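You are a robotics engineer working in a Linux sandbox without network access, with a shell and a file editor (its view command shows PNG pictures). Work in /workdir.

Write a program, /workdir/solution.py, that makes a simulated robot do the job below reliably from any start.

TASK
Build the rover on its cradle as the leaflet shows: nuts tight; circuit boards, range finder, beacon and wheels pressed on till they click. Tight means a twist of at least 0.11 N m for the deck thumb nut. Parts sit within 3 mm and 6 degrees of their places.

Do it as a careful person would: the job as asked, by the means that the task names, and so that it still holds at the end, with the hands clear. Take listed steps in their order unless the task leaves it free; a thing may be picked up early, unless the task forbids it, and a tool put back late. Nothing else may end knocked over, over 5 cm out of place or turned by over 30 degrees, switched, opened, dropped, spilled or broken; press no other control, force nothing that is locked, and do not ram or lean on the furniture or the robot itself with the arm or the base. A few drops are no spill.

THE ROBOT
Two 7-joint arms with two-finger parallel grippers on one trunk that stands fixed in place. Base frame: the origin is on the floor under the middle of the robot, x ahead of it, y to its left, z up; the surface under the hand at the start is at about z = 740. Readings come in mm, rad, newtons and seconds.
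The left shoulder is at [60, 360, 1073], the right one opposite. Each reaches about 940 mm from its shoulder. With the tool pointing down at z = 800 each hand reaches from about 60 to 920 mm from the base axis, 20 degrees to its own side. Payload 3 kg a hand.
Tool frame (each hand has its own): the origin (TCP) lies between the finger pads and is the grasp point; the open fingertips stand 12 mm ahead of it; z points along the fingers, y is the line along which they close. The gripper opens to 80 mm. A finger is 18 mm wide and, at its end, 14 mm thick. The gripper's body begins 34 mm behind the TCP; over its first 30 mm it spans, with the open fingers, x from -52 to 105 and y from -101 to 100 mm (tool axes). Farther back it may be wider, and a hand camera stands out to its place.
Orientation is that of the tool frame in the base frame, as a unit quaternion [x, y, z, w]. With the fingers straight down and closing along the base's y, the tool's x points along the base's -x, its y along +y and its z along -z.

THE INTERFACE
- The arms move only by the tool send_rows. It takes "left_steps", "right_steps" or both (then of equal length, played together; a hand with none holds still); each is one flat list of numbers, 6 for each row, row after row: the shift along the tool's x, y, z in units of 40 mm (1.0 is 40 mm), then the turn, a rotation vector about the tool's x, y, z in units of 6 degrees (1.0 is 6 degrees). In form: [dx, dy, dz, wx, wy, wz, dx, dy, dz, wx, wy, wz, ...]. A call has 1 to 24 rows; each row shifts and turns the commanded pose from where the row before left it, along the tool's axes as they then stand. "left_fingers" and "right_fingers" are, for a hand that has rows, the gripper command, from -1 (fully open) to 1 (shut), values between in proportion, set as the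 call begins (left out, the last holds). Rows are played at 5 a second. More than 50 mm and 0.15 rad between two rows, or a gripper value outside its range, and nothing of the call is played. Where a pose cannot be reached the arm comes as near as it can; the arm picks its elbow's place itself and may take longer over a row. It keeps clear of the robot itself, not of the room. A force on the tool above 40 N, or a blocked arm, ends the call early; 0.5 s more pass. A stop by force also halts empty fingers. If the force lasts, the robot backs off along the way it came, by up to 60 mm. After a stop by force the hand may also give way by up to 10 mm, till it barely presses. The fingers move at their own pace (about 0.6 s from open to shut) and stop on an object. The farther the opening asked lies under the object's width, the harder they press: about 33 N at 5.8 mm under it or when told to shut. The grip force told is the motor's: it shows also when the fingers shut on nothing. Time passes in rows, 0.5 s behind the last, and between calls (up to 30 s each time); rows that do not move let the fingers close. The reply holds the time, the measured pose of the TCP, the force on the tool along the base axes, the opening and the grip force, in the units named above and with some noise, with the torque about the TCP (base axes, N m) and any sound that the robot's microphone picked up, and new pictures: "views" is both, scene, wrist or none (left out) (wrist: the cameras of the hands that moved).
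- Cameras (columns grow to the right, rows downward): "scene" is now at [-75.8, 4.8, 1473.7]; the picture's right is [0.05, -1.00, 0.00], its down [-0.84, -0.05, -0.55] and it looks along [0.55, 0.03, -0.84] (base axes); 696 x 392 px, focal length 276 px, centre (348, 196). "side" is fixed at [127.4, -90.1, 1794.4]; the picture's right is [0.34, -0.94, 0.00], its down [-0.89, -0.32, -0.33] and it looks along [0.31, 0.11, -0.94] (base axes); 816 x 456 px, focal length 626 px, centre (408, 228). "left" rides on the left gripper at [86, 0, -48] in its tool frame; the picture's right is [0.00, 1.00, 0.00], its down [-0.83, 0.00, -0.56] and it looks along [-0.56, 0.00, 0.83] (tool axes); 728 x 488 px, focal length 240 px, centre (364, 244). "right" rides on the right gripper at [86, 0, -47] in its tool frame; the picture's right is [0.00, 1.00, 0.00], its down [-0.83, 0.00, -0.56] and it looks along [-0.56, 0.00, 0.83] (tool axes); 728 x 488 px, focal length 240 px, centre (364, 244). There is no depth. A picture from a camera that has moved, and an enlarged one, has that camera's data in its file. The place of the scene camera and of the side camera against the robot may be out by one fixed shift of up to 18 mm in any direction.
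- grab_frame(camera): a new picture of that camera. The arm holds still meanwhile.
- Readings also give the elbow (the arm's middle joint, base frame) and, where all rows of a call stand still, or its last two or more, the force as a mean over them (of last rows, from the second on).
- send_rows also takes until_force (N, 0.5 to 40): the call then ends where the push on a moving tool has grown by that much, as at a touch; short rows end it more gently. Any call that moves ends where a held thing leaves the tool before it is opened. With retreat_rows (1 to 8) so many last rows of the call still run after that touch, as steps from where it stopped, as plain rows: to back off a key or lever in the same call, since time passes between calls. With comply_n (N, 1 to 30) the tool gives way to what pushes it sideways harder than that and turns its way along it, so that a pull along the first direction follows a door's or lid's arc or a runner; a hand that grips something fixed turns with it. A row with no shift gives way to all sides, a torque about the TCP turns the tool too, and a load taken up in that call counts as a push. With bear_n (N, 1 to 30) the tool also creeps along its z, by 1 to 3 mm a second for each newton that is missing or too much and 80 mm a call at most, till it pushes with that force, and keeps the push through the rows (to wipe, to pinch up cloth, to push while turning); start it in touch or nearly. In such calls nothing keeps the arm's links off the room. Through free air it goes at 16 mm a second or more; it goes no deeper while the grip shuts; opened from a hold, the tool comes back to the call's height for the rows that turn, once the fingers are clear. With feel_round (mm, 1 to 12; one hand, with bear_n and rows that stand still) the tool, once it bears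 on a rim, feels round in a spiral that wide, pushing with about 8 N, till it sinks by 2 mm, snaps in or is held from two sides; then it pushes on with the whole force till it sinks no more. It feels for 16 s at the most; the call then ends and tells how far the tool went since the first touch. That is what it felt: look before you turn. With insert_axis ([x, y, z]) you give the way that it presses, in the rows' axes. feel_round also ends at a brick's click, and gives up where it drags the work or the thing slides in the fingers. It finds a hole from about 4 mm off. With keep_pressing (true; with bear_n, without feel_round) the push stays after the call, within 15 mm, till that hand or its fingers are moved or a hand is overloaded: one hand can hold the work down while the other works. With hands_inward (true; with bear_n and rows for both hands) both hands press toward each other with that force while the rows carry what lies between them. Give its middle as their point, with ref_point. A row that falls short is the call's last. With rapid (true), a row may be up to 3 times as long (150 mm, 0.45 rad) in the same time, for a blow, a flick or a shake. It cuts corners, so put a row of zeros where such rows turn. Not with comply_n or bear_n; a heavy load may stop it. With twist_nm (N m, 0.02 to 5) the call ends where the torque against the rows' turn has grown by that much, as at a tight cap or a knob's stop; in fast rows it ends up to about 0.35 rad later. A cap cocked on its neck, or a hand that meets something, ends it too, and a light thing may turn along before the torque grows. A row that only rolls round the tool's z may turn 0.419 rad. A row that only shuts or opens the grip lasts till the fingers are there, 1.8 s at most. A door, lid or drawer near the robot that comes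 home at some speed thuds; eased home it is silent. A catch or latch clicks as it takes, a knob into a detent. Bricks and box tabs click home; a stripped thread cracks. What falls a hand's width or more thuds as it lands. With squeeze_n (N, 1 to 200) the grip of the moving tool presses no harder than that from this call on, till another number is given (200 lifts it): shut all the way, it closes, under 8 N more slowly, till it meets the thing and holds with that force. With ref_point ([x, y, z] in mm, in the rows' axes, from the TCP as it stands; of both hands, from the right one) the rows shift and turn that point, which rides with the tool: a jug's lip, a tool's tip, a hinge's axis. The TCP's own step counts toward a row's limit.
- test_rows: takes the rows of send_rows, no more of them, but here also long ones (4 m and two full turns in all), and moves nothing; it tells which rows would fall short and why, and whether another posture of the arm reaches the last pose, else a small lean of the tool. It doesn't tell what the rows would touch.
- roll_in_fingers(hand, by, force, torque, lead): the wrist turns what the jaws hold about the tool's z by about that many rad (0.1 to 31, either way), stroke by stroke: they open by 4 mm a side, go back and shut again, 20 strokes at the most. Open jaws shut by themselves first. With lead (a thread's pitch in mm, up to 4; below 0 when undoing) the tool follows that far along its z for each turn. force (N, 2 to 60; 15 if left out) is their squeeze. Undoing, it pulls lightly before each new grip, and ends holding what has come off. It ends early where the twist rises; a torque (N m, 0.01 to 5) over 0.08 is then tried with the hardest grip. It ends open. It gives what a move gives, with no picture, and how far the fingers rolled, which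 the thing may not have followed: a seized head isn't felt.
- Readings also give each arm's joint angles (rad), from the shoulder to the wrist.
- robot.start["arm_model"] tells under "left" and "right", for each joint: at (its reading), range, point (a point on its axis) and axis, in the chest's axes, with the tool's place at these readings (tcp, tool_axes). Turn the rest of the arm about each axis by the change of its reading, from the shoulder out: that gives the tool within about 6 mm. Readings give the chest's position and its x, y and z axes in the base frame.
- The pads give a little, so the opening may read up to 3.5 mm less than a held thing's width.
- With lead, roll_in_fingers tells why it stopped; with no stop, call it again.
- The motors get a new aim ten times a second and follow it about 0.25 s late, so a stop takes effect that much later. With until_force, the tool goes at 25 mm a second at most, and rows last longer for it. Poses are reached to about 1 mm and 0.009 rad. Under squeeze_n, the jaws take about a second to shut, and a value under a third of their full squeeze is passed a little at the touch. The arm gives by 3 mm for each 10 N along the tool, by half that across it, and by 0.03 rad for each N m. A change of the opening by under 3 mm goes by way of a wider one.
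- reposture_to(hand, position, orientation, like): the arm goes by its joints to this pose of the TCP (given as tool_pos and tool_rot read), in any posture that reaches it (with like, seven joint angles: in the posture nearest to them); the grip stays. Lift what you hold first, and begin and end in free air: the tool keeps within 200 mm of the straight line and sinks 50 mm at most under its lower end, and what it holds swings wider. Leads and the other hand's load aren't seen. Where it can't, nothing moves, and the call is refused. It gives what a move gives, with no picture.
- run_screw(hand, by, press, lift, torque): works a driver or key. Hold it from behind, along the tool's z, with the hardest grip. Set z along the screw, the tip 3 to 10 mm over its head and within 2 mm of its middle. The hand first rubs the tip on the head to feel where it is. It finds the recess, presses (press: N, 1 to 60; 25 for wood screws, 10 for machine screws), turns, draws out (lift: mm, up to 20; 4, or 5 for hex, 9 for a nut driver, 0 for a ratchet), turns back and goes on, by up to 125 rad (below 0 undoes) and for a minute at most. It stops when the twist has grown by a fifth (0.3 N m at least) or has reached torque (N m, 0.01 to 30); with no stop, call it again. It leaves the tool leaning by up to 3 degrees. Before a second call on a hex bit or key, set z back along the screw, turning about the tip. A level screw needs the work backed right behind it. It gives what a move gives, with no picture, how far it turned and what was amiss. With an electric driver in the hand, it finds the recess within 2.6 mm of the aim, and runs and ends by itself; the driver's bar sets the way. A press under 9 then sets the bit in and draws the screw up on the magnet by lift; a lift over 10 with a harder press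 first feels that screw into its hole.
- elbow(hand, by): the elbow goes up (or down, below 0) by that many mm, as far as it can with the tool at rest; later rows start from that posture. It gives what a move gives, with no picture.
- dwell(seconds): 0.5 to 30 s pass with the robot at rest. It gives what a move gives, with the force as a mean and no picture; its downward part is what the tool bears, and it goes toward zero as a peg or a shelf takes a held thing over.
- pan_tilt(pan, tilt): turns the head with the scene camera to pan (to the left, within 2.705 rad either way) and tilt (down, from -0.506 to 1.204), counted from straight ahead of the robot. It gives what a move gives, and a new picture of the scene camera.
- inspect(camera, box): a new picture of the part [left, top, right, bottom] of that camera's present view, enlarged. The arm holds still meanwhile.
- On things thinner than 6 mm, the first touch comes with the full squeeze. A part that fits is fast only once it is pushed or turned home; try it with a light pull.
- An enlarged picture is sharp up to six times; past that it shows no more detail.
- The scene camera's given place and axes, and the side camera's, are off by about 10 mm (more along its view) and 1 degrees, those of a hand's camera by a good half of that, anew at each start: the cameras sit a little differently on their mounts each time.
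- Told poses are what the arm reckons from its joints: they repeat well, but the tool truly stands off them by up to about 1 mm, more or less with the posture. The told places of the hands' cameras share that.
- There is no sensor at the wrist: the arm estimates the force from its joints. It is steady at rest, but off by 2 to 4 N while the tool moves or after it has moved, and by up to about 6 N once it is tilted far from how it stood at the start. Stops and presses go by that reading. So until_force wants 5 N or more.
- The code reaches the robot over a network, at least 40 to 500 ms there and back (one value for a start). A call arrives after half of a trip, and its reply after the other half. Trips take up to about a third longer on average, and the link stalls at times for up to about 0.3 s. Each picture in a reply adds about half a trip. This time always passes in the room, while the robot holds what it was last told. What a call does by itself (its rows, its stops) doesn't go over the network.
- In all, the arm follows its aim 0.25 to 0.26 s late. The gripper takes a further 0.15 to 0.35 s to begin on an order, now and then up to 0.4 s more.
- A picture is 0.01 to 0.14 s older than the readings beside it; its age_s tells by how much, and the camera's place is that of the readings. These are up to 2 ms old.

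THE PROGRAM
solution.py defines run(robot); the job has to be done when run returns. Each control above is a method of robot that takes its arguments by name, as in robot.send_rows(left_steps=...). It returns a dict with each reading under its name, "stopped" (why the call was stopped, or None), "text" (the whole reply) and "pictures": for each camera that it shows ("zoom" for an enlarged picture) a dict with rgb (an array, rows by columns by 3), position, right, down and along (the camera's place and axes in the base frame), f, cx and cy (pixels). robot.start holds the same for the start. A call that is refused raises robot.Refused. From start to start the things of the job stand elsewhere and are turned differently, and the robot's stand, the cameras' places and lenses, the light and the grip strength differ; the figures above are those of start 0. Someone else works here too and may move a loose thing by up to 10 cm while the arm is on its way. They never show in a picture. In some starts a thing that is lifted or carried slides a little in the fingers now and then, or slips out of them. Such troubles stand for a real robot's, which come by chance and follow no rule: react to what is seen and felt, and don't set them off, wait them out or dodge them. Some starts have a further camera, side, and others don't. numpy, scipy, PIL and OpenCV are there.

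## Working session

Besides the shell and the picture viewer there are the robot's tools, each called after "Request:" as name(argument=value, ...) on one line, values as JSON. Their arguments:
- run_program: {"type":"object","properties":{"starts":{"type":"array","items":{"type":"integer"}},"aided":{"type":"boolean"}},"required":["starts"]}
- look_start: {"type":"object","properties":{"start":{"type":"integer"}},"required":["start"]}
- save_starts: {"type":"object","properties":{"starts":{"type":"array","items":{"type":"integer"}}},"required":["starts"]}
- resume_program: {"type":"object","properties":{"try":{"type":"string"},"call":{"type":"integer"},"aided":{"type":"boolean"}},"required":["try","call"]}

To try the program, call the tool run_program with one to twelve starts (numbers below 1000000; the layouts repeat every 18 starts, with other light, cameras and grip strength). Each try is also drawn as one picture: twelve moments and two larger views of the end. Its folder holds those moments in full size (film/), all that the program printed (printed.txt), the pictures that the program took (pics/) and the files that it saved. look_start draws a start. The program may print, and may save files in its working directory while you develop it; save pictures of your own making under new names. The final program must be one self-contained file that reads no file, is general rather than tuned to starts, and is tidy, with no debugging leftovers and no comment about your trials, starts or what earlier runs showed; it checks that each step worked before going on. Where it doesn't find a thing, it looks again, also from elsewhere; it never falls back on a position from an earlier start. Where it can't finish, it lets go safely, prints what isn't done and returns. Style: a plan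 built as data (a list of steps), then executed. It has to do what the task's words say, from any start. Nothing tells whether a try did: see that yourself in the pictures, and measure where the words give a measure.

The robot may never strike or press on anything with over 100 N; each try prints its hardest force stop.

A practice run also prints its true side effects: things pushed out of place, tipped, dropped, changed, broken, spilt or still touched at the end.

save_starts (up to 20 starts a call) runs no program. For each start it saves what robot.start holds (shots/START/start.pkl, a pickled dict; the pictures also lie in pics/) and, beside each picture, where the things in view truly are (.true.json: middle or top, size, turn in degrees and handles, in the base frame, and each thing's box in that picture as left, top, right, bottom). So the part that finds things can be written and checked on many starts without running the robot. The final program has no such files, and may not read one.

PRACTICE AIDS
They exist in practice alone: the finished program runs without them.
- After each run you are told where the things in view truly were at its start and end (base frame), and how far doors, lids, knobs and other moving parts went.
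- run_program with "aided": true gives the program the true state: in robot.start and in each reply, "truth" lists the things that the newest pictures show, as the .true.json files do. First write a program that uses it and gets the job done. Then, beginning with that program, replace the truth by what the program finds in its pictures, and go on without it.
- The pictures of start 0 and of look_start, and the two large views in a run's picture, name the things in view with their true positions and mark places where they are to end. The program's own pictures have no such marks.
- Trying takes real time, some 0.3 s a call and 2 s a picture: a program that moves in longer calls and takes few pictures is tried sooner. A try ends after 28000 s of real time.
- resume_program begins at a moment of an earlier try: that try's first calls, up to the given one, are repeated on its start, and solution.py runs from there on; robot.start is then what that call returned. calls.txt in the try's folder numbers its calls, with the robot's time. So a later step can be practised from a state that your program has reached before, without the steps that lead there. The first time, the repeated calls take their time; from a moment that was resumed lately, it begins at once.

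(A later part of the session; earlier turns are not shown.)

```bash
cd /workdir; cat src/g_job.py
```

```text
# ----------------------------------------------------------------------------
# The job
# ----------------------------------------------------------------------------

class Step:
    """One part of the leaflet.

    The part goes to its seat on its base, along the way given in the seat's axes; it first meets the base so many mm
    (depth) before it is home, and is then laid in, pressed on or screwed down.
    """

    def __init__(self, name, kind, base, seat, depth, finish, way=-Z):
        self.name, self.kind, self.base = name, KINDS[kind], base
        self.seat, self.depth, self.finish, self.way = seat, depth, finish, way


CORNERS = dict(zip(("rear left", "rear right", "front left", "front right"), POSTS))
PLAN = [
    Step("battery", "battery", "chassis", shift(-37, 0, 0), 6, "lay"),
    Step("left motor", "motor", "chassis", shift(30.5, 40, 11), 7, "lay"),
    Step("right motor", "motor", "chassis", shift(30.5, -40, 11) @ UPSIDE_DOWN, 7, "lay", way=Z),
    *[Step(f"{corner} spacer", "spacer", "chassis", shift(*post, 11), 31, "lay") for corner, post in CORNERS.items()],
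    Step("deck", "deck", "chassis", shift(z=22), 9, "lay"),
    *[Step(f"{corner} nut", "nut", "deck", shift(*post, 3), 6, "screw") for corner, post in CORNERS.items()],
    Step("controller", "controller", "deck", shift(z=9.5), 5, "press"),
    Step("shield", "shield", "controller", shift(-4, 0, 11.7), 6, "press"),
    Step("beacon", "beacon", "deck", shift(66, 0, 4), 7, "press"),
    Step("range finder", "finder", "deck", shift(-66, 0, 4), 7, "press"),
    *[Step(f"{side} wheel", "wheel", f"{side} motor", shift(20.5, 24.5, 0) @ turn(X, -90), 8, "press") for side in ("left", "right")]]
VIEW_OFFSETS = [(0, 0, 0), (-70, 40, -40), (50, -60, -20), (-50, -80, -40), (40, 50, -50)]


class Lookout:
    """Moves the arms through free air, and finds out where things are."""

    def __init__(self, robot):
        self.link = Link(robot)
        self.arms = [Arm(self.link, "left", 1), Arm(self.link, "right", -1)]
        self.scene, self.held, self.move = None, None, None

    def look(self, arm, points=None, rim=0.0):
        view = arm.look(points, rim)
        centre = view.at_height(view.size / 2, self.scene.bench[2, 3] + BOARD_TOP)
        width = view.pixel_size(centre) * view.size[0]
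        arm.light = view.sort_colours(self.scene.ground(width / 60, centre, width), arm.light)
        return view

    def travel(self, arm, pose, near=None):
        """Takes the hand to a pose by the shortest route that clears everything; the other hand goes out of the way."""
        for other in self.arms:
            if other is not arm and gap(other.pose, other.home)[0] > 30:
                self.route(other, other.home)
        self.route(arm, pose, near)

    def route(self, arm, pose, near=None):
        relief = Relief(self.scene, [self.held])
        load = moved(inverse(self.move.grip), self.held.kind.skin) if self.held and arm is self.move.arm else np.zeros((0, 3))
        (end,), (strain,) = arm.solve(pose, near)
        if not np.isfinite(strain):
            raise OutOfReach("a place is out of reach")
        here, there = (arm.pose, arm.joints), (pose, end)
        home = (arm.home, arm.solve(arm.home)[0][0])

        def above(stop, by):
            higher = shift(z=by) @ stop[0]
            higher[:2, 3] -= 0.25 * max(by - 60, 0) * unit(higher[:2, 3] - arm.pivots[0, :2])
            (joints,), (strain,) = arm.solve(higher, stop[1])
            return [(higher, joints)] if by and np.isfinite(strain) else []

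        for via, (up, down) in itertools.product(([], [home]), ((0, 0), (50, 0), (0, 50), (50, 50), (130, 0), (0, 130), (130, 130))):
            stops = [here] + above(here, up) + via + above(there, down) + [there]
            room = np.concatenate([relief.clearance(arm, a[1], b[1], load) for a, b in zip(stops, stops[1:])])
            if (room > np.minimum(20, np.where(np.arange(len(room)) < len(room) / 2, room[0], room[-1]) - 1)).all():
                break
        else:
            raise Trouble("no way is clear")
        for stop in stops[1:]:
            self.felt(arm.swing(*stop))

    def rise(self):
        """Lifts each hand that is low."""
        for arm in self.arms:
            height = arm.pose[2, 3] - self.scene.bench[2, 3]
            if height < 80:
                arm.glide(raised(arm.pose, 90 - height))

    def felt(self, reply):
        if reply["stopped"]:
            raise Trouble(reply["stopped"])

    def calibrate(self, arm):
        for _ in range(3):
            views = []
            for opening in (12, 80):
                arm.jaws(opening)
                views.append(arm.look(arm.pose[:3, 3], 55))
            mount, support = calibrate(views[::-1])
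            if support > 0.35:
                arm.mount = mount
                return
        raise Trouble(f"the {arm.name} camera does not show the fingers")

    def find_bench(self):
        """Finds the chassis and the leaflet from high above, and then the loose parts."""
        for arm in self.arms:
            self.felt(arm.swing(arm.home, arm.solve(arm.home)[0][0]))
            self.calibrate(arm)
        ground = np.insert(lattice(np.arange(200, 950, 4.0), np.arange(-600, 600, 4.0)), 2, TABLE_HEIGHT, axis=2)
        for offset in VIEW_OFFSETS:
            views, found = [], []
            for arm in self.arms:
                station = shift(*np.multiply(offset, (1, arm.side, 1))) @ arm.home
                if gap(arm.pose, station)[0] > 10:
                    self.felt(arm.swing(station, arm.solve(station)[0][0]))
                views.append(arm.look())
                arm.light = views[-1].sort_colours(ground[::3, ::3], arm.light)
                found += search(views[-1], FRAME, ground - MAT_TOP * Z, lambda point: TABLE_HEIGHT + CRADLE_HEIGHT,
                                lambda shape, pose: doubt(15, 8, 0.3, 8))
            merit, pose = max(found, key=lambda option: option[0], default=(0, None))
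            if merit > 0.25:
                self.scene = scene = Scene(settled(FRAME, pose))
                scene.leaflet = fit([(view, LEAFLET) for view in views], scene.leaflet, doubt(20, 0.5, 0.1, 3), 40)[0]
                if self.survey(offset):
                    return
        raise Trouble("the chassis is not to be found")

    def survey(self, offset=(0, 0, 0)):
        """Looks over the whole bench with both hands and finds the loose parts anew; tells whether the rover was made out."""
        scene, views, close = self.scene, [], []
        for arm in self.arms:
            station = pointing_down((0, 0, 0), 90 * arm.side, 20)
            station[:3, 3] = moved(scene.bench, np.add((-30, 225, 370), offset) * (1, arm.side, 1)) - (station @ MOUNT)[:3, 3]
            self.travel(arm, station)
            arm.jaws(80)
            close.append(self.look(arm, scene.bench[:3, 3], 85))
            views += [self.look(arm, moved(scene.bench, (x, y * arm.side, -30)), 160) for y in (110, 370) for x in (-140, 100)]
        bare = len(scene.rover) == 1
        seen = scene.refit_rover(close, doubt(15, 10 if bare else 1, 0.05, 3), 16)
        if bare:
            scene.bench = settled(FRAME, scene.rover["chassis"].pose)
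            scene.leaflet[2, 3] = scene.bench[2, 3] + MAT_TOP
            scene.leaflet = fit([(view, LEAFLET) for view in views], scene.leaflet, doubt(20, 0.5, 0.1, 3), 16)[0]
        before, scene.loose = scene.loose, []
        for kind in KINDS.values():
            poses = [pose for _, pose in scene.spot(views, kind, scene.ground())]
            found = [Thing(kind, facing(pose, (pose - scene.bench)[:3, 3]) if kind.shape is WHEEL else pose) for pose in poses]
            found += [old for old in before if old.kind is kind and all(gap(old.pose, new.pose)[0] > 20 for new in found)]
            scene.loose += found[:kind.count - sum(part.kind is kind for part in scene.rover.values())]
        return seen


class Builder(Lookout):
    """Carries the plan out."""

    def seat(self, step):
        return self.scene.rover[step.base].pose @ step.seat

    def choose(self, step):
        """The loose part to move next, and its move: one that may fall, else one for this step, else one in its way."""
        scene, seat = self.scene, self.seat(step)
        for offset in VIEW_OFFSETS:
            if not any(thing.kind is step.kind for thing in scene.loose):
                self.survey(offset)
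        wanted = sorted((thing for thing in scene.loose if thing.kind is step.kind),
                        key=lambda thing: np.linalg.norm(thing.centre - seat[:3, 3]))
        if not wanted:
            raise Stuck("the part is not to be found")
        for thing in filter(scene.teetering, scene.loose):
            move = self.plan(step, thing)
            if move:
                return thing, move
        options = [(thing, move) for thing in wanted if (move := self.plan(step, thing))]
        if options:
            return max(options, key=lambda option: (option[1].direct, step.kind.same_way_up(option[1].goal, seat)))
        for thing in wanted:
            with contextlib.suppress(OutOfReach):
                self.examine(thing)
            move = self.plan(step, thing)
            if move:
                return thing, move
        for thing in wanted:
            near = [other for other in scene.loose if other not in wanted
                    and np.linalg.norm(other.centre - thing.centre) < other.shape.radius + 90]
            for group in [[other] for other in near] + [near]:
                for other in group if group and self.plan(step, thing, group) else []:
                    move = self.plan(step, other)
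                    if move:
                        return other, move
        raise Trouble("no grip is within reach")

    def plan(self, step, thing, without=()):
        """A move of the thing to the step's seat or, failing that, to a better place on the board; else None.

        Where there is no room to grip the thing squarely it is gripped askew, and turns as the fingers close.
        """
        self.scene.settle(thing)
        kind, relief, seat = thing.kind, Relief(self.scene, [thing, *without]), self.seat(step)
        wanted, screwed = kind is step.kind, step.finish == "screw"
        spots, costs = free_spots(relief, self.scene, thing, self.arms[int(seat[1, 3] < 0)], 80 if wanted else 150)
        lies = sorted((lies[0] for lies in kind.lies), key=lambda lie: -kind.same_way_up(lie, seat if wanted else thing.pose))
        for skews in ([0], [-12, 12]):
            starts = np.vstack([shift(*thing.centre) @ turn(Z, skew) @ shift(*-thing.centre) @ thing.pose @ kind.spins for skew in skews])
            if wanted and (not screwed or thing.pose[2, 2] > 0.985):
                move = choose_move(self.arms, relief, kind, starts, seat @ kind.spins, [0] if screwed else LEANS)
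                if move:
                    move.direct = True
                    return move
            for lie, slack in itertools.product(lies if len(spots) else [], [UPRIGHT, *kind.slack]):
                ways = [kind.resting(turn(Z, yaw) @ slack @ lie) for yaw in range(0, 360, 45)]
                goals = np.array([shift(*spot) @ way for spot in spots for way in ways])
                move = choose_move(self.arms, relief, kind, starts, goals, LEANS, np.repeat(costs, len(ways)))
                if move:
                    return move
        return None

    def examine(self, thing):
        """Looks at the thing from near, with the hand that gets over it most easily."""
        tools = np.array([pointing_down(thing.centre, yaw, lean) @ shift(z=-110) for yaw in ANY for lean in range(-45, 46, 15)])
        arm, tool, joints = easiest(self.arms, Relief(self.scene), tools, 80)
        self.travel(arm, tool, joints)
        arm.jaws(80)
        self.refind(arm, thing)

    def refind(self, arm, thing):
        """Looks for the thing where it should be, then round about, and gives the view. A thing that is gone is forgotten."""
        scene, shape, was = self.scene, thing.shape, thing.pose
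        for within in (12 + shape.radius / 4, 130):
            view = self.look(arm, thing.centre, 0.9 * shape.radius + max(within, 35))
            found = scene.spot([view], thing.kind, scene.ground(1.5, thing.centre, within + shape.radius), [thing])
            found.append(rated(view, shape, best_fit([(view, shape)], was, scene.leeway(shape, was), 4), view.covered()))
            merit, pose = max(found, key=lambda option: option[0])
            if merit > LEAST_MERIT:
                thing.pose = facing(pose, was[:3, 2]) if shape is WHEEL else pose
                if shape is WHEEL and wrong_way_round(view, thing.pose):
                    thing.pose = thing.pose @ UPSIDE_DOWN
                return view
        scene.loose.remove(thing)
        raise Lost("the part is not where it was")

    def approach(self, step, thing):
        """Goes over the thing and looks at it, till the move that suits it starts beneath the hand; gives the views."""
        views = []
        for _ in range(5):
            move, arm, was = self.move, self.move.arm, thing.centre
            over = np.array([raised(move.start @ move.grip, by) for by in np.linspace(110, 55, 5)])
            self.travel(arm, over[np.isfinite(arm.solve(over, move.start_joints)[1]).argmax()], move.start_joints)
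            arm.jaws(move.width + PICK_SPARE)
            view = self.refind(arm, thing)
            views = [*views, view] if np.linalg.norm(thing.centre - was) < 8 else [view]
            if len(views) > 1:
                self.scene.refit(views, thing, self.scene.leeway(thing.shape, thing.pose), 4)
            if len(views) > 2 and gap(thing.kind.aligned(thing.pose, move.start), move.start)[1] < 20:
                return views
            better = self.plan(step, thing)
            if not better:
                raise Trouble("no grip is within reach")
            self.move, (aside, askew) = better, gap(arm.pose, raised(better.start @ better.grip, 85))
            if (better.arm, better.width) == (arm, move.width) and aside < 45 and askew < 20 and (
                    np.abs(better.start_joints - move.start_joints).max() < 0.6):
                return views
        raise Trouble("the part does not stay put")

    def pick(self, step):
        """Takes hold of the next part and lifts it."""
        thing, self.move = self.choose(step)
        views, move, scene = self.approach(step, thing), self.move, self.scene
        arm = move.arm
        self.felt(arm.glide(raised(move.start @ move.grip, 40)))
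        views.append(self.look(arm, thing.corners, 12))
        scene.refit(views, thing, scene.leeway(thing.shape, thing.pose), 3)
        if belied(views[-1], thing.shape, thing.pose):
            raise Trouble("the part has moved")
        thing.pose = thing.kind.aligned(settled(thing.kind, thing.pose), move.start)
        tool = shift(*thing.centre - moved(move.start, thing.shape.middle)) @ move.start @ move.grip
        self.felt(arm.glide(raised(tool, 22)))
        if arm.glide(tool, until_force=8)["stopped"]:
            if gap(arm.pose, tool)[0] > 3.5:
                raise Trouble("the fingers came down on something")
            arm.glide(raised(arm.pose, 1))
        arm.jaws(0)
        if not move.gripping():
            arm.let_go(move.width + PICK_SPARE)
            raise Trouble("the grip missed")
        move.close_on(thing.pose)
        self.held = thing
        self.felt(arm.glide(raised(arm.pose, 60)))

    def sight(self, step, views):
        """Brings the rover's pose, and above all that of the step's base, in line with the views."""
        scene = self.scene
        if scene.refit_rover(views, doubt(2, 1.5, 0.3, 0.6), 4) or scene.refit_rover(views, doubt(6, 1.5, 0.3, 2), 12, 0.35):
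            scene.refit(views, scene.rover[step.base], doubt(0.4, 0.2, 0.2, 0.3), 1.2)

    def check_grip(self, *others):
        """Measures how the part sits in the fingers, in a picture that also shows the other points.

        The part is taken to have slid only if that explains the picture clearly better.
        """
        move, thing = self.move, self.held
        if not move.gripping():
            raise Trouble("the part has slipped out")
        thing.pose = move.part
        view, fits = self.look(move.arm, np.vstack([thing.corners, *others]), 22), []
        for spread, reach, least in ((((1.5, 0.5), 2, 0.7, 0.7), 3, 0.0), (((2, 0.6), 3, (2, 6), 2), 6, 0.12)):
            thing.pose = move.part
            support = self.scene.refit([view], thing, doubt(*spread, view.tool[:3, :3]), reach, view.tool @ inverse(move.taken))
            if support > 0.27:
                fits.append((support - least, thing.pose))
        if not fits:
            raise Trouble("the part does not sit right in the fingers")
        thing.pose = max(fits, key=lambda option: option[0])[1]
        move.grip = inverse(thing.pose) @ view.tool
        view.hand = view.hand + [(thing.shape, thing.pose)]
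        return view

    def way(self, step):
        return self.seat(step)[:3, :3] @ step.way

    def tool_at(self, step, short):
        """The tool pose that holds the part so many mm short of its seat."""
        return shift(*-short * self.way(step)) @ step.kind.aligned(self.seat(step), self.move.goal) @ self.move.grip

    def short(self, step):
        """How far the held part is from its seat, along its way."""
        return (self.seat(step) - self.move.part)[:3, 3] @ self.way(step)

    def brace(self, step):
        """Holds the board down with the free hand, near the line of a sideways push, so that it does not slide."""
        arm, = (arm for arm in self.arms if arm is not self.move.arm)
        spots = np.insert(lattice(np.arange(-125, 101, 25), arm.side * np.arange(140, 301, 40)), 2, BOARD_TOP + 15, axis=2)
        spots = moved(self.scene.bench, spots.reshape(-1, 3)) - self.seat(step)[:3, 3]
        spots = np.repeat(spots[np.linalg.norm(spots, axis=1) > 270], 8, axis=0)
        tools = np.array([pointing_down(self.seat(step)[:3, 3] + spot, 45 * i) for i, spot in enumerate(spots)])
        _, tool, joints = easiest([arm], Relief(self.scene), tools, 25, np.linalg.norm(np.cross(spots, self.way(step)), axis=1) / 100)
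        arm.jaws(25)
        self.route(arm, raised(tool, 50), joints)
        self.felt(arm.glide(raised(tool, 8)))
        arm.glide(raised(tool, -8), 2.0, until_force=6)
        arm.bear(-Z, 20, 1, keep_pressing=True)

    def line_up(self, step):
        """Brings the held part to just before its base, by two pictures of both."""
        arm, views = self.move.arm, []
        for short, over in ((5, 35), (7, 0)):
            self.felt(arm.glide(raised(self.tool_at(step, step.depth + short), over)))
            views.append(self.check_grip(moved(self.seat(step), step.kind.shape.corners)))
            self.sight(step, views)
        self.felt(arm.glide(self.tool_at(step, step.depth + 4)))

    def lay(self, step):
        """Lets the part find its way down, if it has not; tells whether it is down."""
        short = self.short(step)
        if short > 1.8:
            self.move.arm.bear(self.way(step), 10, 1, **({"feel_round": 3} if short > 3 else {}))
        return self.short(step) < step.depth / 2

    def press(self, step):
        """Presses the part on, if it has not clicked yet; tells whether it has clicked."""
        arm, way = self.move.arm, self.way(step)
        if not self.link.clicks:
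            arm.bear(way, 16, 1, feel_round=3)
        if not self.link.clicks and self.short(step) < step.depth - 2:
            arm.glide(shift(*6 * way) @ arm.pose, 1.0, until_force=25)
        return self.link.clicks > 0

    def screw(self, step):
        """Sets the nut on its post and runs it down till it takes the twist; tells whether it found the post.

        The hand wanders while it rolls, so it is set back round the nut after every few strokes.
        """
        arm = self.move.arm
        nut = inverse(self.move.grip)
        if np.linalg.norm(nut[:2, 3]) > 1.8 or tilt(nut) > 4:
            raise Trouble("the nut is askew in the fingers")
        arm.bear(self.way(step), 8, 1, feel_round=3)
        if not 2 < self.short(step) < 7.5:
            return False
        station = (*self.move.part[:2, 3], self.seat(step)[2, 3] + 18.5)
        self.held, rolled, stops = None, 0.0, 0
        for by in [6.5] + [13] * 11:
            reply = self.link.call("roll_in_fingers", hand=arm.name, by=by, force=20, torque=0.17, lead=0.8)
            rolled += reply["fingers rolled"]
            if "twist" in (reply["stopped"] or ""):
                stops += 1
                if rolled < 25:
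                    raise Stuck("the nut jams before it is down")
                if reply["fingers rolled"] < 0.3 or stops > 3:
                    return True
            arm.jaws(31)
            arm.glide(pointing_down(station, np.degrees(np.arctan2(-arm.pose[0, 1], arm.pose[1, 1]))), until_force=8)
        raise Stuck("the nut does not get tight")

    def check_seated(self, step, thing):
        """Makes sure by sight, from a second place if need be, that a part sits on its seat."""
        arm, views, spread = self.move.arm, [], doubt(0.6, 0.6, 2, 2)
        spread[:3, :3] += 4 * np.outer(self.way(step), self.way(step))
        for _ in range(2):
            views.append(self.look(arm, thing.corners, 25))
            self.sight(step, views)
            seat = thing.pose = step.kind.aligned(self.seat(step), thing.pose)
            support = self.scene.refit(views, thing, spread, 4)
            aside, askew = gap(thing.pose, step.kind.aligned(seat, thing.pose))
            if support > 0.25 and aside < 2.8 and askew < 6:
                return
            arm.glide(raised(arm.pose, 35))
        raise Trouble("the part is not home")

    def insert(self, step):
        """Brings the held part home. One that is pressed on is known to be so by its click, a nut by its twist."""
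        move, arm, thing = self.move, self.move.arm, self.held
        self.travel(arm, raised(self.tool_at(step, step.depth + 5), 45), move.goal_joints)
        if abs(self.way(step)[2]) < 0.5:
            self.brace(step)
        for _ in range(4):
            self.line_up(step)
            self.link.clicks = 0
            arm.glide(self.tool_at(step, -3), 2.0, until_force=8)
            if getattr(self, step.finish)(step):
                break
            self.felt(arm.glide(shift(*(self.short(step) - step.depth - 6) * self.way(step)) @ arm.pose, 4.0))
        else:
            raise Trouble("the part does not go in")
        thing.pose = step.kind.aligned(self.seat(step), move.part)
        self.release()
        if step.finish == "lay":
            self.check_seated(step, thing)
        self.scene.loose.remove(thing)
        self.scene.rover[step.name] = thing
        self.rise()

    def release(self):
        arm = self.move.arm
        arm.let_go(self.move.width + RELEASE_SPARE if arm.opening < self.move.width + 3 else arm.opening)
        self.held = None
        arm.glide(raised(arm.pose, 45))

    def set_down(self, goal, joints):
        move, arm, thing = self.move, self.move.arm, self.held
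        self.travel(arm, raised(goal @ move.grip, 55), joints)
        self.felt(arm.glide(raised(goal @ move.grip, 20)))
        with contextlib.suppress(Trouble):
            self.check_grip()
        arm.glide(shift(z=-5) @ goal @ move.grip, 2.0, until_force=6)
        thing.pose = move.part
        self.release()

    def recover(self):
        """Leaves the hands empty and in free air; a part that has slipped out is looked for beneath the hand."""
        scene, move, thing = self.scene, self.move, self.held
        slipped = thing and not move.gripping()
        if slipped:
            self.held, below = None, move.part[:3, 3]
            thing.pose = move.start
            if np.linalg.norm((below - thing.centre)[:2]) > 40:
                thing.pose = shift(*below[:2], scene.floor(below)) @ thing.kind.resting(frame(axes=move.part[:3, :3]))
        self.rise()
        if slipped:
            self.refind(move.arm, thing)
        elif thing:
            self.set_down(move.start, move.start_joints)

    def fit_part(self, step):
        """Brings a part home, by way of the board where it first needs another grip, and tries otherwise after a trouble."""
        troubles, trouble, self.move = 0, None, None
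        for arm in self.arms:
            arm.shunned = [self.seat(step)] if arm.side * self.way(step)[1] > 0.5 else []
        for _ in range(16):
            try:
                if trouble:
                    self.recover()
                    if isinstance(trouble, Lost) or troubles % 3 == 0:
                        self.survey()
                    trouble = None
                self.pick(step)
                if self.move.direct:
                    return self.insert(step)
                self.set_down(self.move.goal, self.move.goal_joints)
                self.move.arm.shunned.append(self.move.start @ self.move.grip)
            except Stuck:
                raise
            except Trouble as new:
                troubles, trouble = troubles + 1, new
                if self.move:
                    self.move.arm.shunned.append((self.move.goal if self.held else self.move.start) @ self.move.grip)
        raise trouble or Trouble("the part could not be brought to its place")

    def withdraw(self):
        """Puts down whatever is held, and takes both hands clear of the work."""
        for _ in range(3):
            with contextlib.suppress(Trouble):
                if self.scene:
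                    self.recover()
                    self.travel(self.arms[0], self.arms[0].home)
                return


def run(robot):
    builder, to_do = Builder(robot), list(PLAN)
    try:
        builder.find_bench()
        while to_do:
            builder.fit_part(to_do[0])
            to_do.pop(0)
    except Trouble as trouble:
        print(f"Not done ({trouble}):", ", ".join(step.name for step in to_do))
    builder.withdraw()
```

```bash
cd /workdir; cat src/e_arm.py src/f_plan.py
```

```text
# ----------------------------------------------------------------------------
# The arms
# ----------------------------------------------------------------------------

class Trouble(Exception):
    """A step did not go as it should."""


class OutOfReach(Trouble):
    """No posture of the arm brings the hand to a pose."""


class Lost(Trouble):
    """A part is not where it was thought to be."""


class Stuck(Trouble):
    """Trying anew cannot help."""


class Link:
    """The robot, with its latest readings."""

    def __init__(self, robot):
        self.robot, self.readings, self.clicks = robot, dict(robot.start), 0

    def call(self, control, **arguments):
        try:
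            reply = getattr(self.robot, control)(**arguments)
        except self.robot.Refused as refusal:
            raise Trouble(f"{control} was refused: {refusal}") from None
        self.readings.update(reply)
        self.clicks += "snap" in str(reply.get("heard"))
        return reply


def pointing_down(place, yaw=0.0, lean=0.0):
    """A tool pose with the fingers down; a lean above zero raises the camera's side."""
    return shift(*place) @ turn(Z, yaw) @ turn(Y, 180 + lean)


class Arm:
    ROW_SHIFT, ROW_TURN = 40.0, np.radians(6)

    def __init__(self, link, name, side):
        self.link, self.name, self.side = link, name, side
        start = link.readings
        model = start["arm_model"][name]
        chest = frame(start["chest position"], np.array(start["chest axes"]).T)
        self.rest, self.limits = np.array(model["at"]), np.array(model["range"]).T
        self.pivots, self.axes = moved(chest, model["point"]), unit(np.array(model["axis"]) @ chest[:3, :3].T)
        self.flange = chest @ frame(model["tcp"], Rotation.from_matrix(np.array(model["tool_axes"]).T).as_matrix())
        self.lens = start["pictures"][name]
        self.mount, self.light, self.shunned = MOUNT, np.zeros(3), []
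        self.home = pointing_down((400, 400 * side, 1180), -25 * side)

    def reading(self, what):
        return self.link.readings[f"{self.name}_{what}"]

    @property
    def pose(self):
        return frame(self.reading("tool_pos"), Rotation.from_quat(self.reading("tool_rot")).as_matrix())

    @property
    def joints(self):
        return np.array(self.reading("joint angles"))

    @property
    def opening(self):
        return self.reading("gripper_width")

    def forward(self, joints):
        """For rows of joint angles: the tool poses, and each joint's place and axis."""
        chain = np.tile(np.eye(4), (len(joints), 1, 1))
        places, axes = [], []
        for pivot, axis, angle in zip(self.pivots, self.axes, (joints - self.rest).T):
            places.append(chain[:, :3, :3] @ pivot + chain[:, :3, 3])
            axes.append(chain[:, :3, :3] @ axis)
            chain[:, :3, :3] = chain[:, :3, :3] @ Rotation.from_rotvec(np.outer(angle, axis)).as_matrix()
            chain[:, :3, 3] = places[-1] - chain[:, :3, :3] @ pivot
        return chain @ self.flange, np.stack(places, 1), np.stack(axes, 1)

    def solve(self, poses, near=None):
        """Joint angles with the elbow up for each tool pose, and a strain (infinite where out of reach)."""
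        poses = np.reshape(poses, (-1, 4, 4))
        low, high = self.limits + [[0.1, 0.1, 0.1, 0.4, 0.1, 0.25, 0.1], [-0.1] * 7]
        if near is None:
            joints = np.tile([0, 0.3, 0, 2.0, 0, 0.9, 0], (len(poses), 1))
            outward = poses[:, :3, 3] - 200 * poses[:, :3, 2] - self.pivots[0]
            joints[:, 0] = self.axes[0, 2] * np.arctan2(outward[:, 1], outward[:, 0])
            tools, _, axes = self.forward(joints)
            have, want = tools[:, :3, 1], poses[:, :3, 1]
            roll = np.arctan2((np.cross(have, want) * axes[:, 6]).sum(1), (have * want).sum(1))
            middle = (low[6] + high[6]) / 2
            joints[:, 6] = (roll - middle + np.pi) % (2 * np.pi) - np.pi + middle
        else:
            joints = np.array(np.broadcast_to(near, (len(poses), 7)))
        for settle in np.arange(20) >= 14:
            tools, places, axes = self.forward(joints)
            miss = np.c_[(poses - tools)[:, :3, 3] / 300,
                         Rotation.from_matrix(poses[:, :3, :3] @ tools[:, :3, :3].transpose(0, 2, 1)).as_rotvec()]
            slopes = np.concatenate([np.cross(axes, tools[:, None, :3, 3] - places) / 300, axes], 2)
            normal, pull = slopes @ slopes.transpose(0, 2, 1) + 1e-3 * np.eye(7), slopes @ miss[..., None]
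            normal[:, 2, 2] += 0.01
            pull[:, 2, 0] -= 0.0 if settle else 0.01 * joints[:, 2]
            step = np.linalg.solve(normal, pull)[..., 0]
            joints = np.clip(joints + step / np.maximum(1, 2 * np.abs(step).max(1, keepdims=True)), low, high)
        room = np.minimum(joints - low, high - joints)
        strain = ((1 - room / [0.3, 0.3, 0.3, 0.3, 0.3, 0.4, 0.6]).clip(0) ** 2).sum(1) + joints[:, 2] ** 2 + 0.3 * joints[:, 4] ** 2
        return joints, np.where((np.linalg.norm(miss, axis=1) < 0.004) & (np.abs(joints[:, 2]) < 0.6), strain, np.inf)

    def swing(self, pose, joints):
        """Goes through free air by the joints."""
        return self.link.call("reposture_to", hand=self.name, position=pose[:3, 3].tolist(), like=joints.tolist(),
                              orientation=Rotation.from_matrix(pose[:3, :3]).as_quat().tolist())

    def rows(self, rows, opening=None, **options):
        if opening is not None:
            options[self.name + "_fingers"] = float(np.clip(1 - opening / 40, -1, 1))
        return self.link.call("send_rows", **{self.name + "_steps": np.ravel(rows).tolist()}, **options)

    def glide(self, pose, stride=25.0, **options):
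        """Goes straight to the pose, by so many mm a row at the most."""
        twist = twist_between(self.pose, pose)
        count = int(np.clip(np.ceil(max(np.linalg.norm(twist[:3]) / stride, np.linalg.norm(twist[3:]) / 0.1)), 1, 24))
        axes = [nudged(self.pose, twist * i / count)[:3, :3] for i in range(count)]
        return self.rows([np.r_[twist[:3] @ a / self.ROW_SHIFT, twist[3:] @ a / self.ROW_TURN] / count for a in axes], **options)

    def jaws(self, opening):
        """Sets the opening; a small change goes by way of a wider one, and so takes longer."""
        change = abs(min(opening, 80) - self.opening)
        if change > 1:
            self.rows(np.zeros((1 if change > 4 else 8, 6)), opening)

    def let_go(self, opening):
        """Opens the fingers so far, and farther as long as they press on something."""
        self.jaws(opening)
        for wider in np.arange(self.opening + 5, 85, 5):
            if self.reading("grasp_force") > 1:
                self.jaws(wider)

    def bear(self, way, force, seconds, **options):
        """Pushes along a direction of the base frame."""
        return self.rows(np.zeros((round(5 * seconds), 6)), bear_n=force, insert_axis=(way @ self.pose[:3, :3]).tolist(), **options)

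    def look(self, points=None, rim=0.0):
        """A picture from the hand's camera: all of it, or enlarged to the points and so many mm round them."""
        if points is None:
            picture = self.link.call("grab_frame", camera=self.name)["pictures"][self.name]
        else:
            whole = np.array(self.lens["rgb"].shape[1::-1])
            local = moved(inverse(self.pose @ self.mount), np.reshape(points, (-1, 3)))
            scale = self.lens["f"] / local[:, 2:].clip(10)
            low, high = (end((self.lens["cx"], self.lens["cy"]) + scale * (local[:, :2] + sign * rim), axis=0).clip(0, whole)
                         for end, sign in ((np.min, -1), (np.max, 1)))
            half = whole / 2 * max(((high - low) / whole).max(), 1 / 6)
            middle = np.clip((low + high) / 2, half, whole - half)
            box = np.round(np.r_[middle - half, middle + half]).astype(int).tolist()
            picture = self.link.call("inspect", camera=self.name, box=box)["pictures"]["zoom"]
        axes = Rotation.from_matrix(np.array([picture[k] for k in ("right", "down", "along")]).T).as_matrix()
        tool = frame(self.reading("tool_pos"), axes @ MOUNT[:3, :3].T)
        return View(picture, tool, self.mount, self.opening)


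# ----------------------------------------------------------------------------
# Choosing grips and paths
# ----------------------------------------------------------------------------


def leading_points(shape, fine, coarse, limit):
    """Points on a part of the hand: close together ahead of a limit along the tool, wider apart behind it."""
    ahead, behind = shape.skin(fine), shape.skin(coarse)
    return np.vstack([ahead[ahead[:, 2] > limit], behind[behind[:, 2] <= limit]])


FINGER_POINTS, HAND_POINTS = leading_points(FINGER, 2.5, 5, -2), leading_points(HAND, 9, 22, -85)
PAD = np.array([(x, z) for x in range(-8, 9) for z in np.arange(-4.5, 12) if abs(x) + z < 18.5])
PICK_SPARE, RELEASE_SPARE = 7.0, 5.0
LEANS = range(-100, 101, 5)


def finger_points(*openings):
    return np.vstack([moved(pose, FINGER_POINTS) for opening in openings for pose in finger_poses(min(opening, 80))])


def raised(tool, by):
    """The tool pose moved upward, as far as that is possible without pushing along the line on which the fingers close."""
    across = tool[..., :3, 1]
    higher = tool.copy()
    higher[..., :3, 3] += by * unit(Z - across * across[..., 2:])
    return higher


class Relief:
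    """The heights on the bench, mm by mm, in layers that are widened by ever greater margins."""

    def __init__(self, scene, without=()):
        self.corner, self.size = scene.bench[:2, 3] - (400, 800), np.array([1000, 1600])
        heights, self.layers, widened = np.zeros(self.size, np.float32), {}, 0
        for shape, pose in [(shape, scene.bench) for shape in (ROOM, TABLE, FIXTURES)] + scene.standing(without):
            self.paint(heights, shape, shift(*-self.corner) @ pose)
        for margin in (1, 2, 3, 4, 6, 13):
            heights = cv2.dilate(heights, cv2.getStructuringElement(cv2.MORPH_ELLIPSE, (2 * (margin - widened) + 1,) * 2))
            self.layers[margin], widened = heights, margin

    def paint(self, heights, shape, pose):
        normals = shape.normals @ pose[:3, :3].T
        planes = np.c_[normals, shape.offsets + normals @ pose[:3, 3]]
        for hull, (a, b) in zip(shape.hulls, shape.spans):
            points = moved(pose, hull)
            cells = points[:, :2].round().astype(np.int32)
            low, high = cells.min(0).clip(0, self.size - 1), cells.max(0).clip(0, self.size - 1) + 1
            x, y = np.ogrid[low[0]:high[0], low[1]:high[1]]
            top = np.full(high - low, points[:, 2].max(), np.float32)
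            for nx, ny, nz, offset in planes[a:b][planes[a:b, 2] > 0.1]:
                np.minimum(top, (offset - nx * x - ny * y) / nz, out=top)
            inside = cv2.fillConvexPoly(np.zeros(top.shape, np.uint8), cv2.convexHull((cells - low)[:, ::-1].copy()), 1)
            area = heights[low[0]:high[0], low[1]:high[1]]
            np.maximum(area, top * inside, out=area)

    def headroom(self, points, *margins):
        """For sets of points and each margin: how far the lowest stays above whatever comes that near sideways."""
        i, j = ((points[..., k] - self.corner[k] + 0.5).astype(np.int32).clip(0, self.size[k] - 1) for k in (0, 1))
        cells = i * self.size[1] + j
        return np.array([(points[..., 2] - self.layers[margin].take(cells)).min(-1) for margin in margins])

    def crowding(self, tools, openings):
        """How tightly the hand sits among things at each tool pose; infinite where it would touch."""
        close, *wider = self.headroom(carried(tools, finger_points(*openings)), 1, 2, 3, 4, 6)
        hand, easy, roomy = self.headroom(carried(tools, HAND_POINTS), 3, 6, 13)
        cost = 0.3 * (2 - close).clip(0) + np.dot([0.8, 0.5, 0.4, 0.3], np.less(wider, 0.6)) + 0.2 * (6 - easy).clip(0, 10) + 0.4 * (roomy < 10)
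        return np.where((close > 0.6) & (hand > 2), cost, np.inf)

    def clearance(self, arm, start, end, load):
        """The least headroom of the hand and its load at each stage of a move from joint angles to joint angles."""
        tools = arm.forward(np.linspace(start, end, 8 + int(25 * np.abs(end - start).max())))[0]
        tools[:, :3, 3] += (arm.pose - arm.forward(arm.joints[None])[0][0])[:3, 3]
        return self.headroom(carried(tools, np.vstack([HAND_POINTS[::2], finger_points(arm.opening)[::6], load])), 13)[0]


class Move:
    """A way to carry a part: the arm, the tool's pose on the part, and the part's pose and the joints at both ends."""

    def __init__(self, arm, grip, width, poses, joints):
        self.arm, self.grip, self.taken, self.width, self.direct = arm, grip, grip, width, False
        (self.start, self.goal), (self.start_joints, self.goal_joints) = poses, joints

    @property
    def part(self):
        return self.arm.pose @ inverse(self.grip)

    def gripping(self):
        return -5 < self.arm.opening - self.width < 2.5

    def close_on(self, pose):
        """Notes the grip on a part at this pose; the closing fingers centre the part and turn it square to themselves."""
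        part, middle = inverse(self.arm.pose) @ pose, moved(self.grip, (0, 0, 8))
        square = nudged(part, twist_between(part, inverse(self.grip)) * [0, 0, 0, 1, 0, 1])
        square[:3, 3] += moved(part, middle) * [1, 0, 1] - moved(square, middle)
        self.start, self.grip, self.taken = pose, inverse(square), inverse(square)


def slant(tools):
    """The cost of tool poses that do not point straight down."""
    lean, roll = np.degrees(np.arccos(-tools[..., 2, 2].clip(-1, 1))), np.abs(tools[..., 2, 1])
    return np.where((lean < 56) & (roll < 0.55), lean / 40 + lean.clip(0, 4) / 30 + 2 * roll, np.inf)


def grip_holds(shape, grip, width):
    """Whether both pads bear on a stretch of the part and reach well past where it is widest, while the hand stays off it."""
    def bearing(pad, sunk):
        return min((shape.distance(moved(grip, np.insert(pad, 1, side * (width / 2 - sunk), axis=1))) < 0).sum() for side in SIDES)

    hand = moved(grip, HAND_POINTS)
    hand = hand[np.linalg.norm(hand - shape.middle, axis=1) < shape.radius + 4]
    return (shape.distance(hand).min(initial=9) > 3 and shape.distance(moved(grip, finger_points(width + 1.6))).min() > 0
            and bearing(PAD, 1.5) >= 12 and bearing(PAD[PAD[:, 1] < 8.6], 0.35) > 0)


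def stances(arms, relief, tools, widths, spare):
    """For each arm: the cost of each tool pose (by grip and spin) and the joint angles there.

    An arm does not swing far across the trunk, and dislikes poses near those at which it has had trouble.
    """
    costs = slant(tools)
    costs[costs > costs.min(1, keepdims=True) + 0.6] = np.inf
    for cost, poses, width in zip(costs, tools, widths):
        some = np.isfinite(cost)
        cost[some] += relief.crowding(poses[some], (width, width + spare))
    for arm in arms:
        wrists = tools[..., :3, 3] - 200 * tools[..., :3, 2] - arm.pivots[0]
        some = np.isfinite(costs) & (np.linalg.norm(wrists, axis=-1) < 830)
        total, joints = np.full(costs.shape, np.inf), np.zeros(costs.shape + (7,))
        if some.any():
            joints[some], strain = arm.solve(tools[some])
            total[some] = costs[some] + strain + 0.5 * arm.solve(raised(tools[some], 60), joints[some])[1]
        total[joints[..., 0] > 1.05] = np.inf
        for bad in arm.shunned:
            apart, askew = ((tools - bad)[..., :3, 3] ** 2).sum(-1), ((tools - bad)[..., :3, :3] ** 2).sum((-1, -2))
            total += np.exp(-apart / 60 ** 2) * (0.7 + 1.3 * np.exp(-askew / 0.72))
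        yield total + (-arm.side * tools[..., 1, 3] / 250).clip(0) ** 2, joints


def easiest(arms, relief, tools, opening, dislike=0.0):
    """The arm, tool pose and joint angles that suit best among the tool poses, each of which may come with a cost."""
    costs, joints = (np.array(values)[:, :, 0] for values in zip(*stances(arms, relief, tools[:, None], [opening] * len(tools), 0)))
    if not np.isfinite(costs).any():
        raise OutOfReach("a place is out of reach")
    i, j = np.unravel_index((costs + dislike).argmin(), costs.shape)
    return arms[i], tools[j], joints[i, j]


def choose_move(arms, relief, kind, starts, goals, leans, dislike=0.0):
    """The easiest way to bring a part from one of the start poses to one of the goal poses, or None."""
    extra, grips, widths = map(np.array, zip(*[
        (0.08 * abs(depth - depths[0]) + 0.15 * (width != kind.holds[0][1]), hold @ flip @ turn(Y, 180 + lean) @ shift(z=-depth), width)
        for hold, width, depths in kind.holds for flip, lean, depth in itertools.product((UPRIGHT, HALF_TURN), leans, depths)]))
    takes, leaves = starts @ grips[:, None], goals @ grips[:, None]
    least = extra + slant(takes).min(1) + slant(leaves).min(1)
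    order, best, move = list(np.argsort(least)), np.inf, None
    while order and least[order[0]] + 0.8 < best:
        batch, order = [g for g in order[:8] if least[g] < np.inf and grip_holds(kind.shape, grips[g], widths[g])], order[8:]
        for arm, (taking, first) in zip(arms, stances(arms, relief, takes[batch], widths[batch], PICK_SPARE)):
            taking += extra[batch, None] + 0.4 * np.abs(first - arm.joints).max(-1).clip(0, 1)
            hopeful = taking.min(1) < best
            chosen, taking, first = np.array(batch, int)[hopeful], taking[hopeful], first[hopeful]
            (leaving, last), = stances([arm], relief, leaves[chosen], widths[chosen], RELEASE_SPARE)
            total = taking[..., None] + (leaving + dislike)[:, None] + 0.08 * np.abs(first[:, :, None, 6] - last[:, None, :, 6])
            if total.min(initial=np.inf) < best:
                g, i, j = np.unravel_index(total.argmin(), total.shape)
                best = total[g, i, j]
                move = Move(arm, grips[chosen[g]], widths[chosen[g]], (starts[i], goals[j]), (first[g, i], last[g, j]))
    return move


def free_spots(relief, scene, thing, arm, away):
    """Empty places on the board, so far away from the thing, each with a cost for tall neighbours and an awkward reach."""
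    spots = moved(scene.bench, np.insert(lattice(np.arange(-180, 101, 10), np.arange(-320, 321, 10)), 2, BOARD_TOP, axis=2))
    spots = spots[(scene.past_board(spots) < -thing.shape.radius - 10) & (np.linalg.norm(spots - thing.centre, axis=2) > away)]
    cells = tuple((spots[:, :2] - relief.corner).astype(int).T)
    room, elbow_room = (cv2.distanceTransform((relief.layers[1] < spots[0, 2] + height).astype(np.uint8), cv2.DIST_L2, 5)[cells]
                        for height in (1, 27))
    ahead, aside = (spots - arm.pivots[0]).T[:2]
    costs = (((np.hypot(ahead, aside) - 520) / 200) ** 2 + 15 * (np.arctan2(-arm.side * aside, ahead) - 0.8).clip(0)
             + (130 - elbow_room).clip(0) / 40 + (thing.shape.radius + 40 - room).clip(0) / 20)
    chosen = []
    for i in np.argsort(costs):
        if room[i] > thing.shape.radius + 15 and all(np.linalg.norm(spots[i] - spots[j]) > 90 for j in chosen):
            chosen.append(i)
    return spots[chosen[:8]], costs[chosen[:8]]
```

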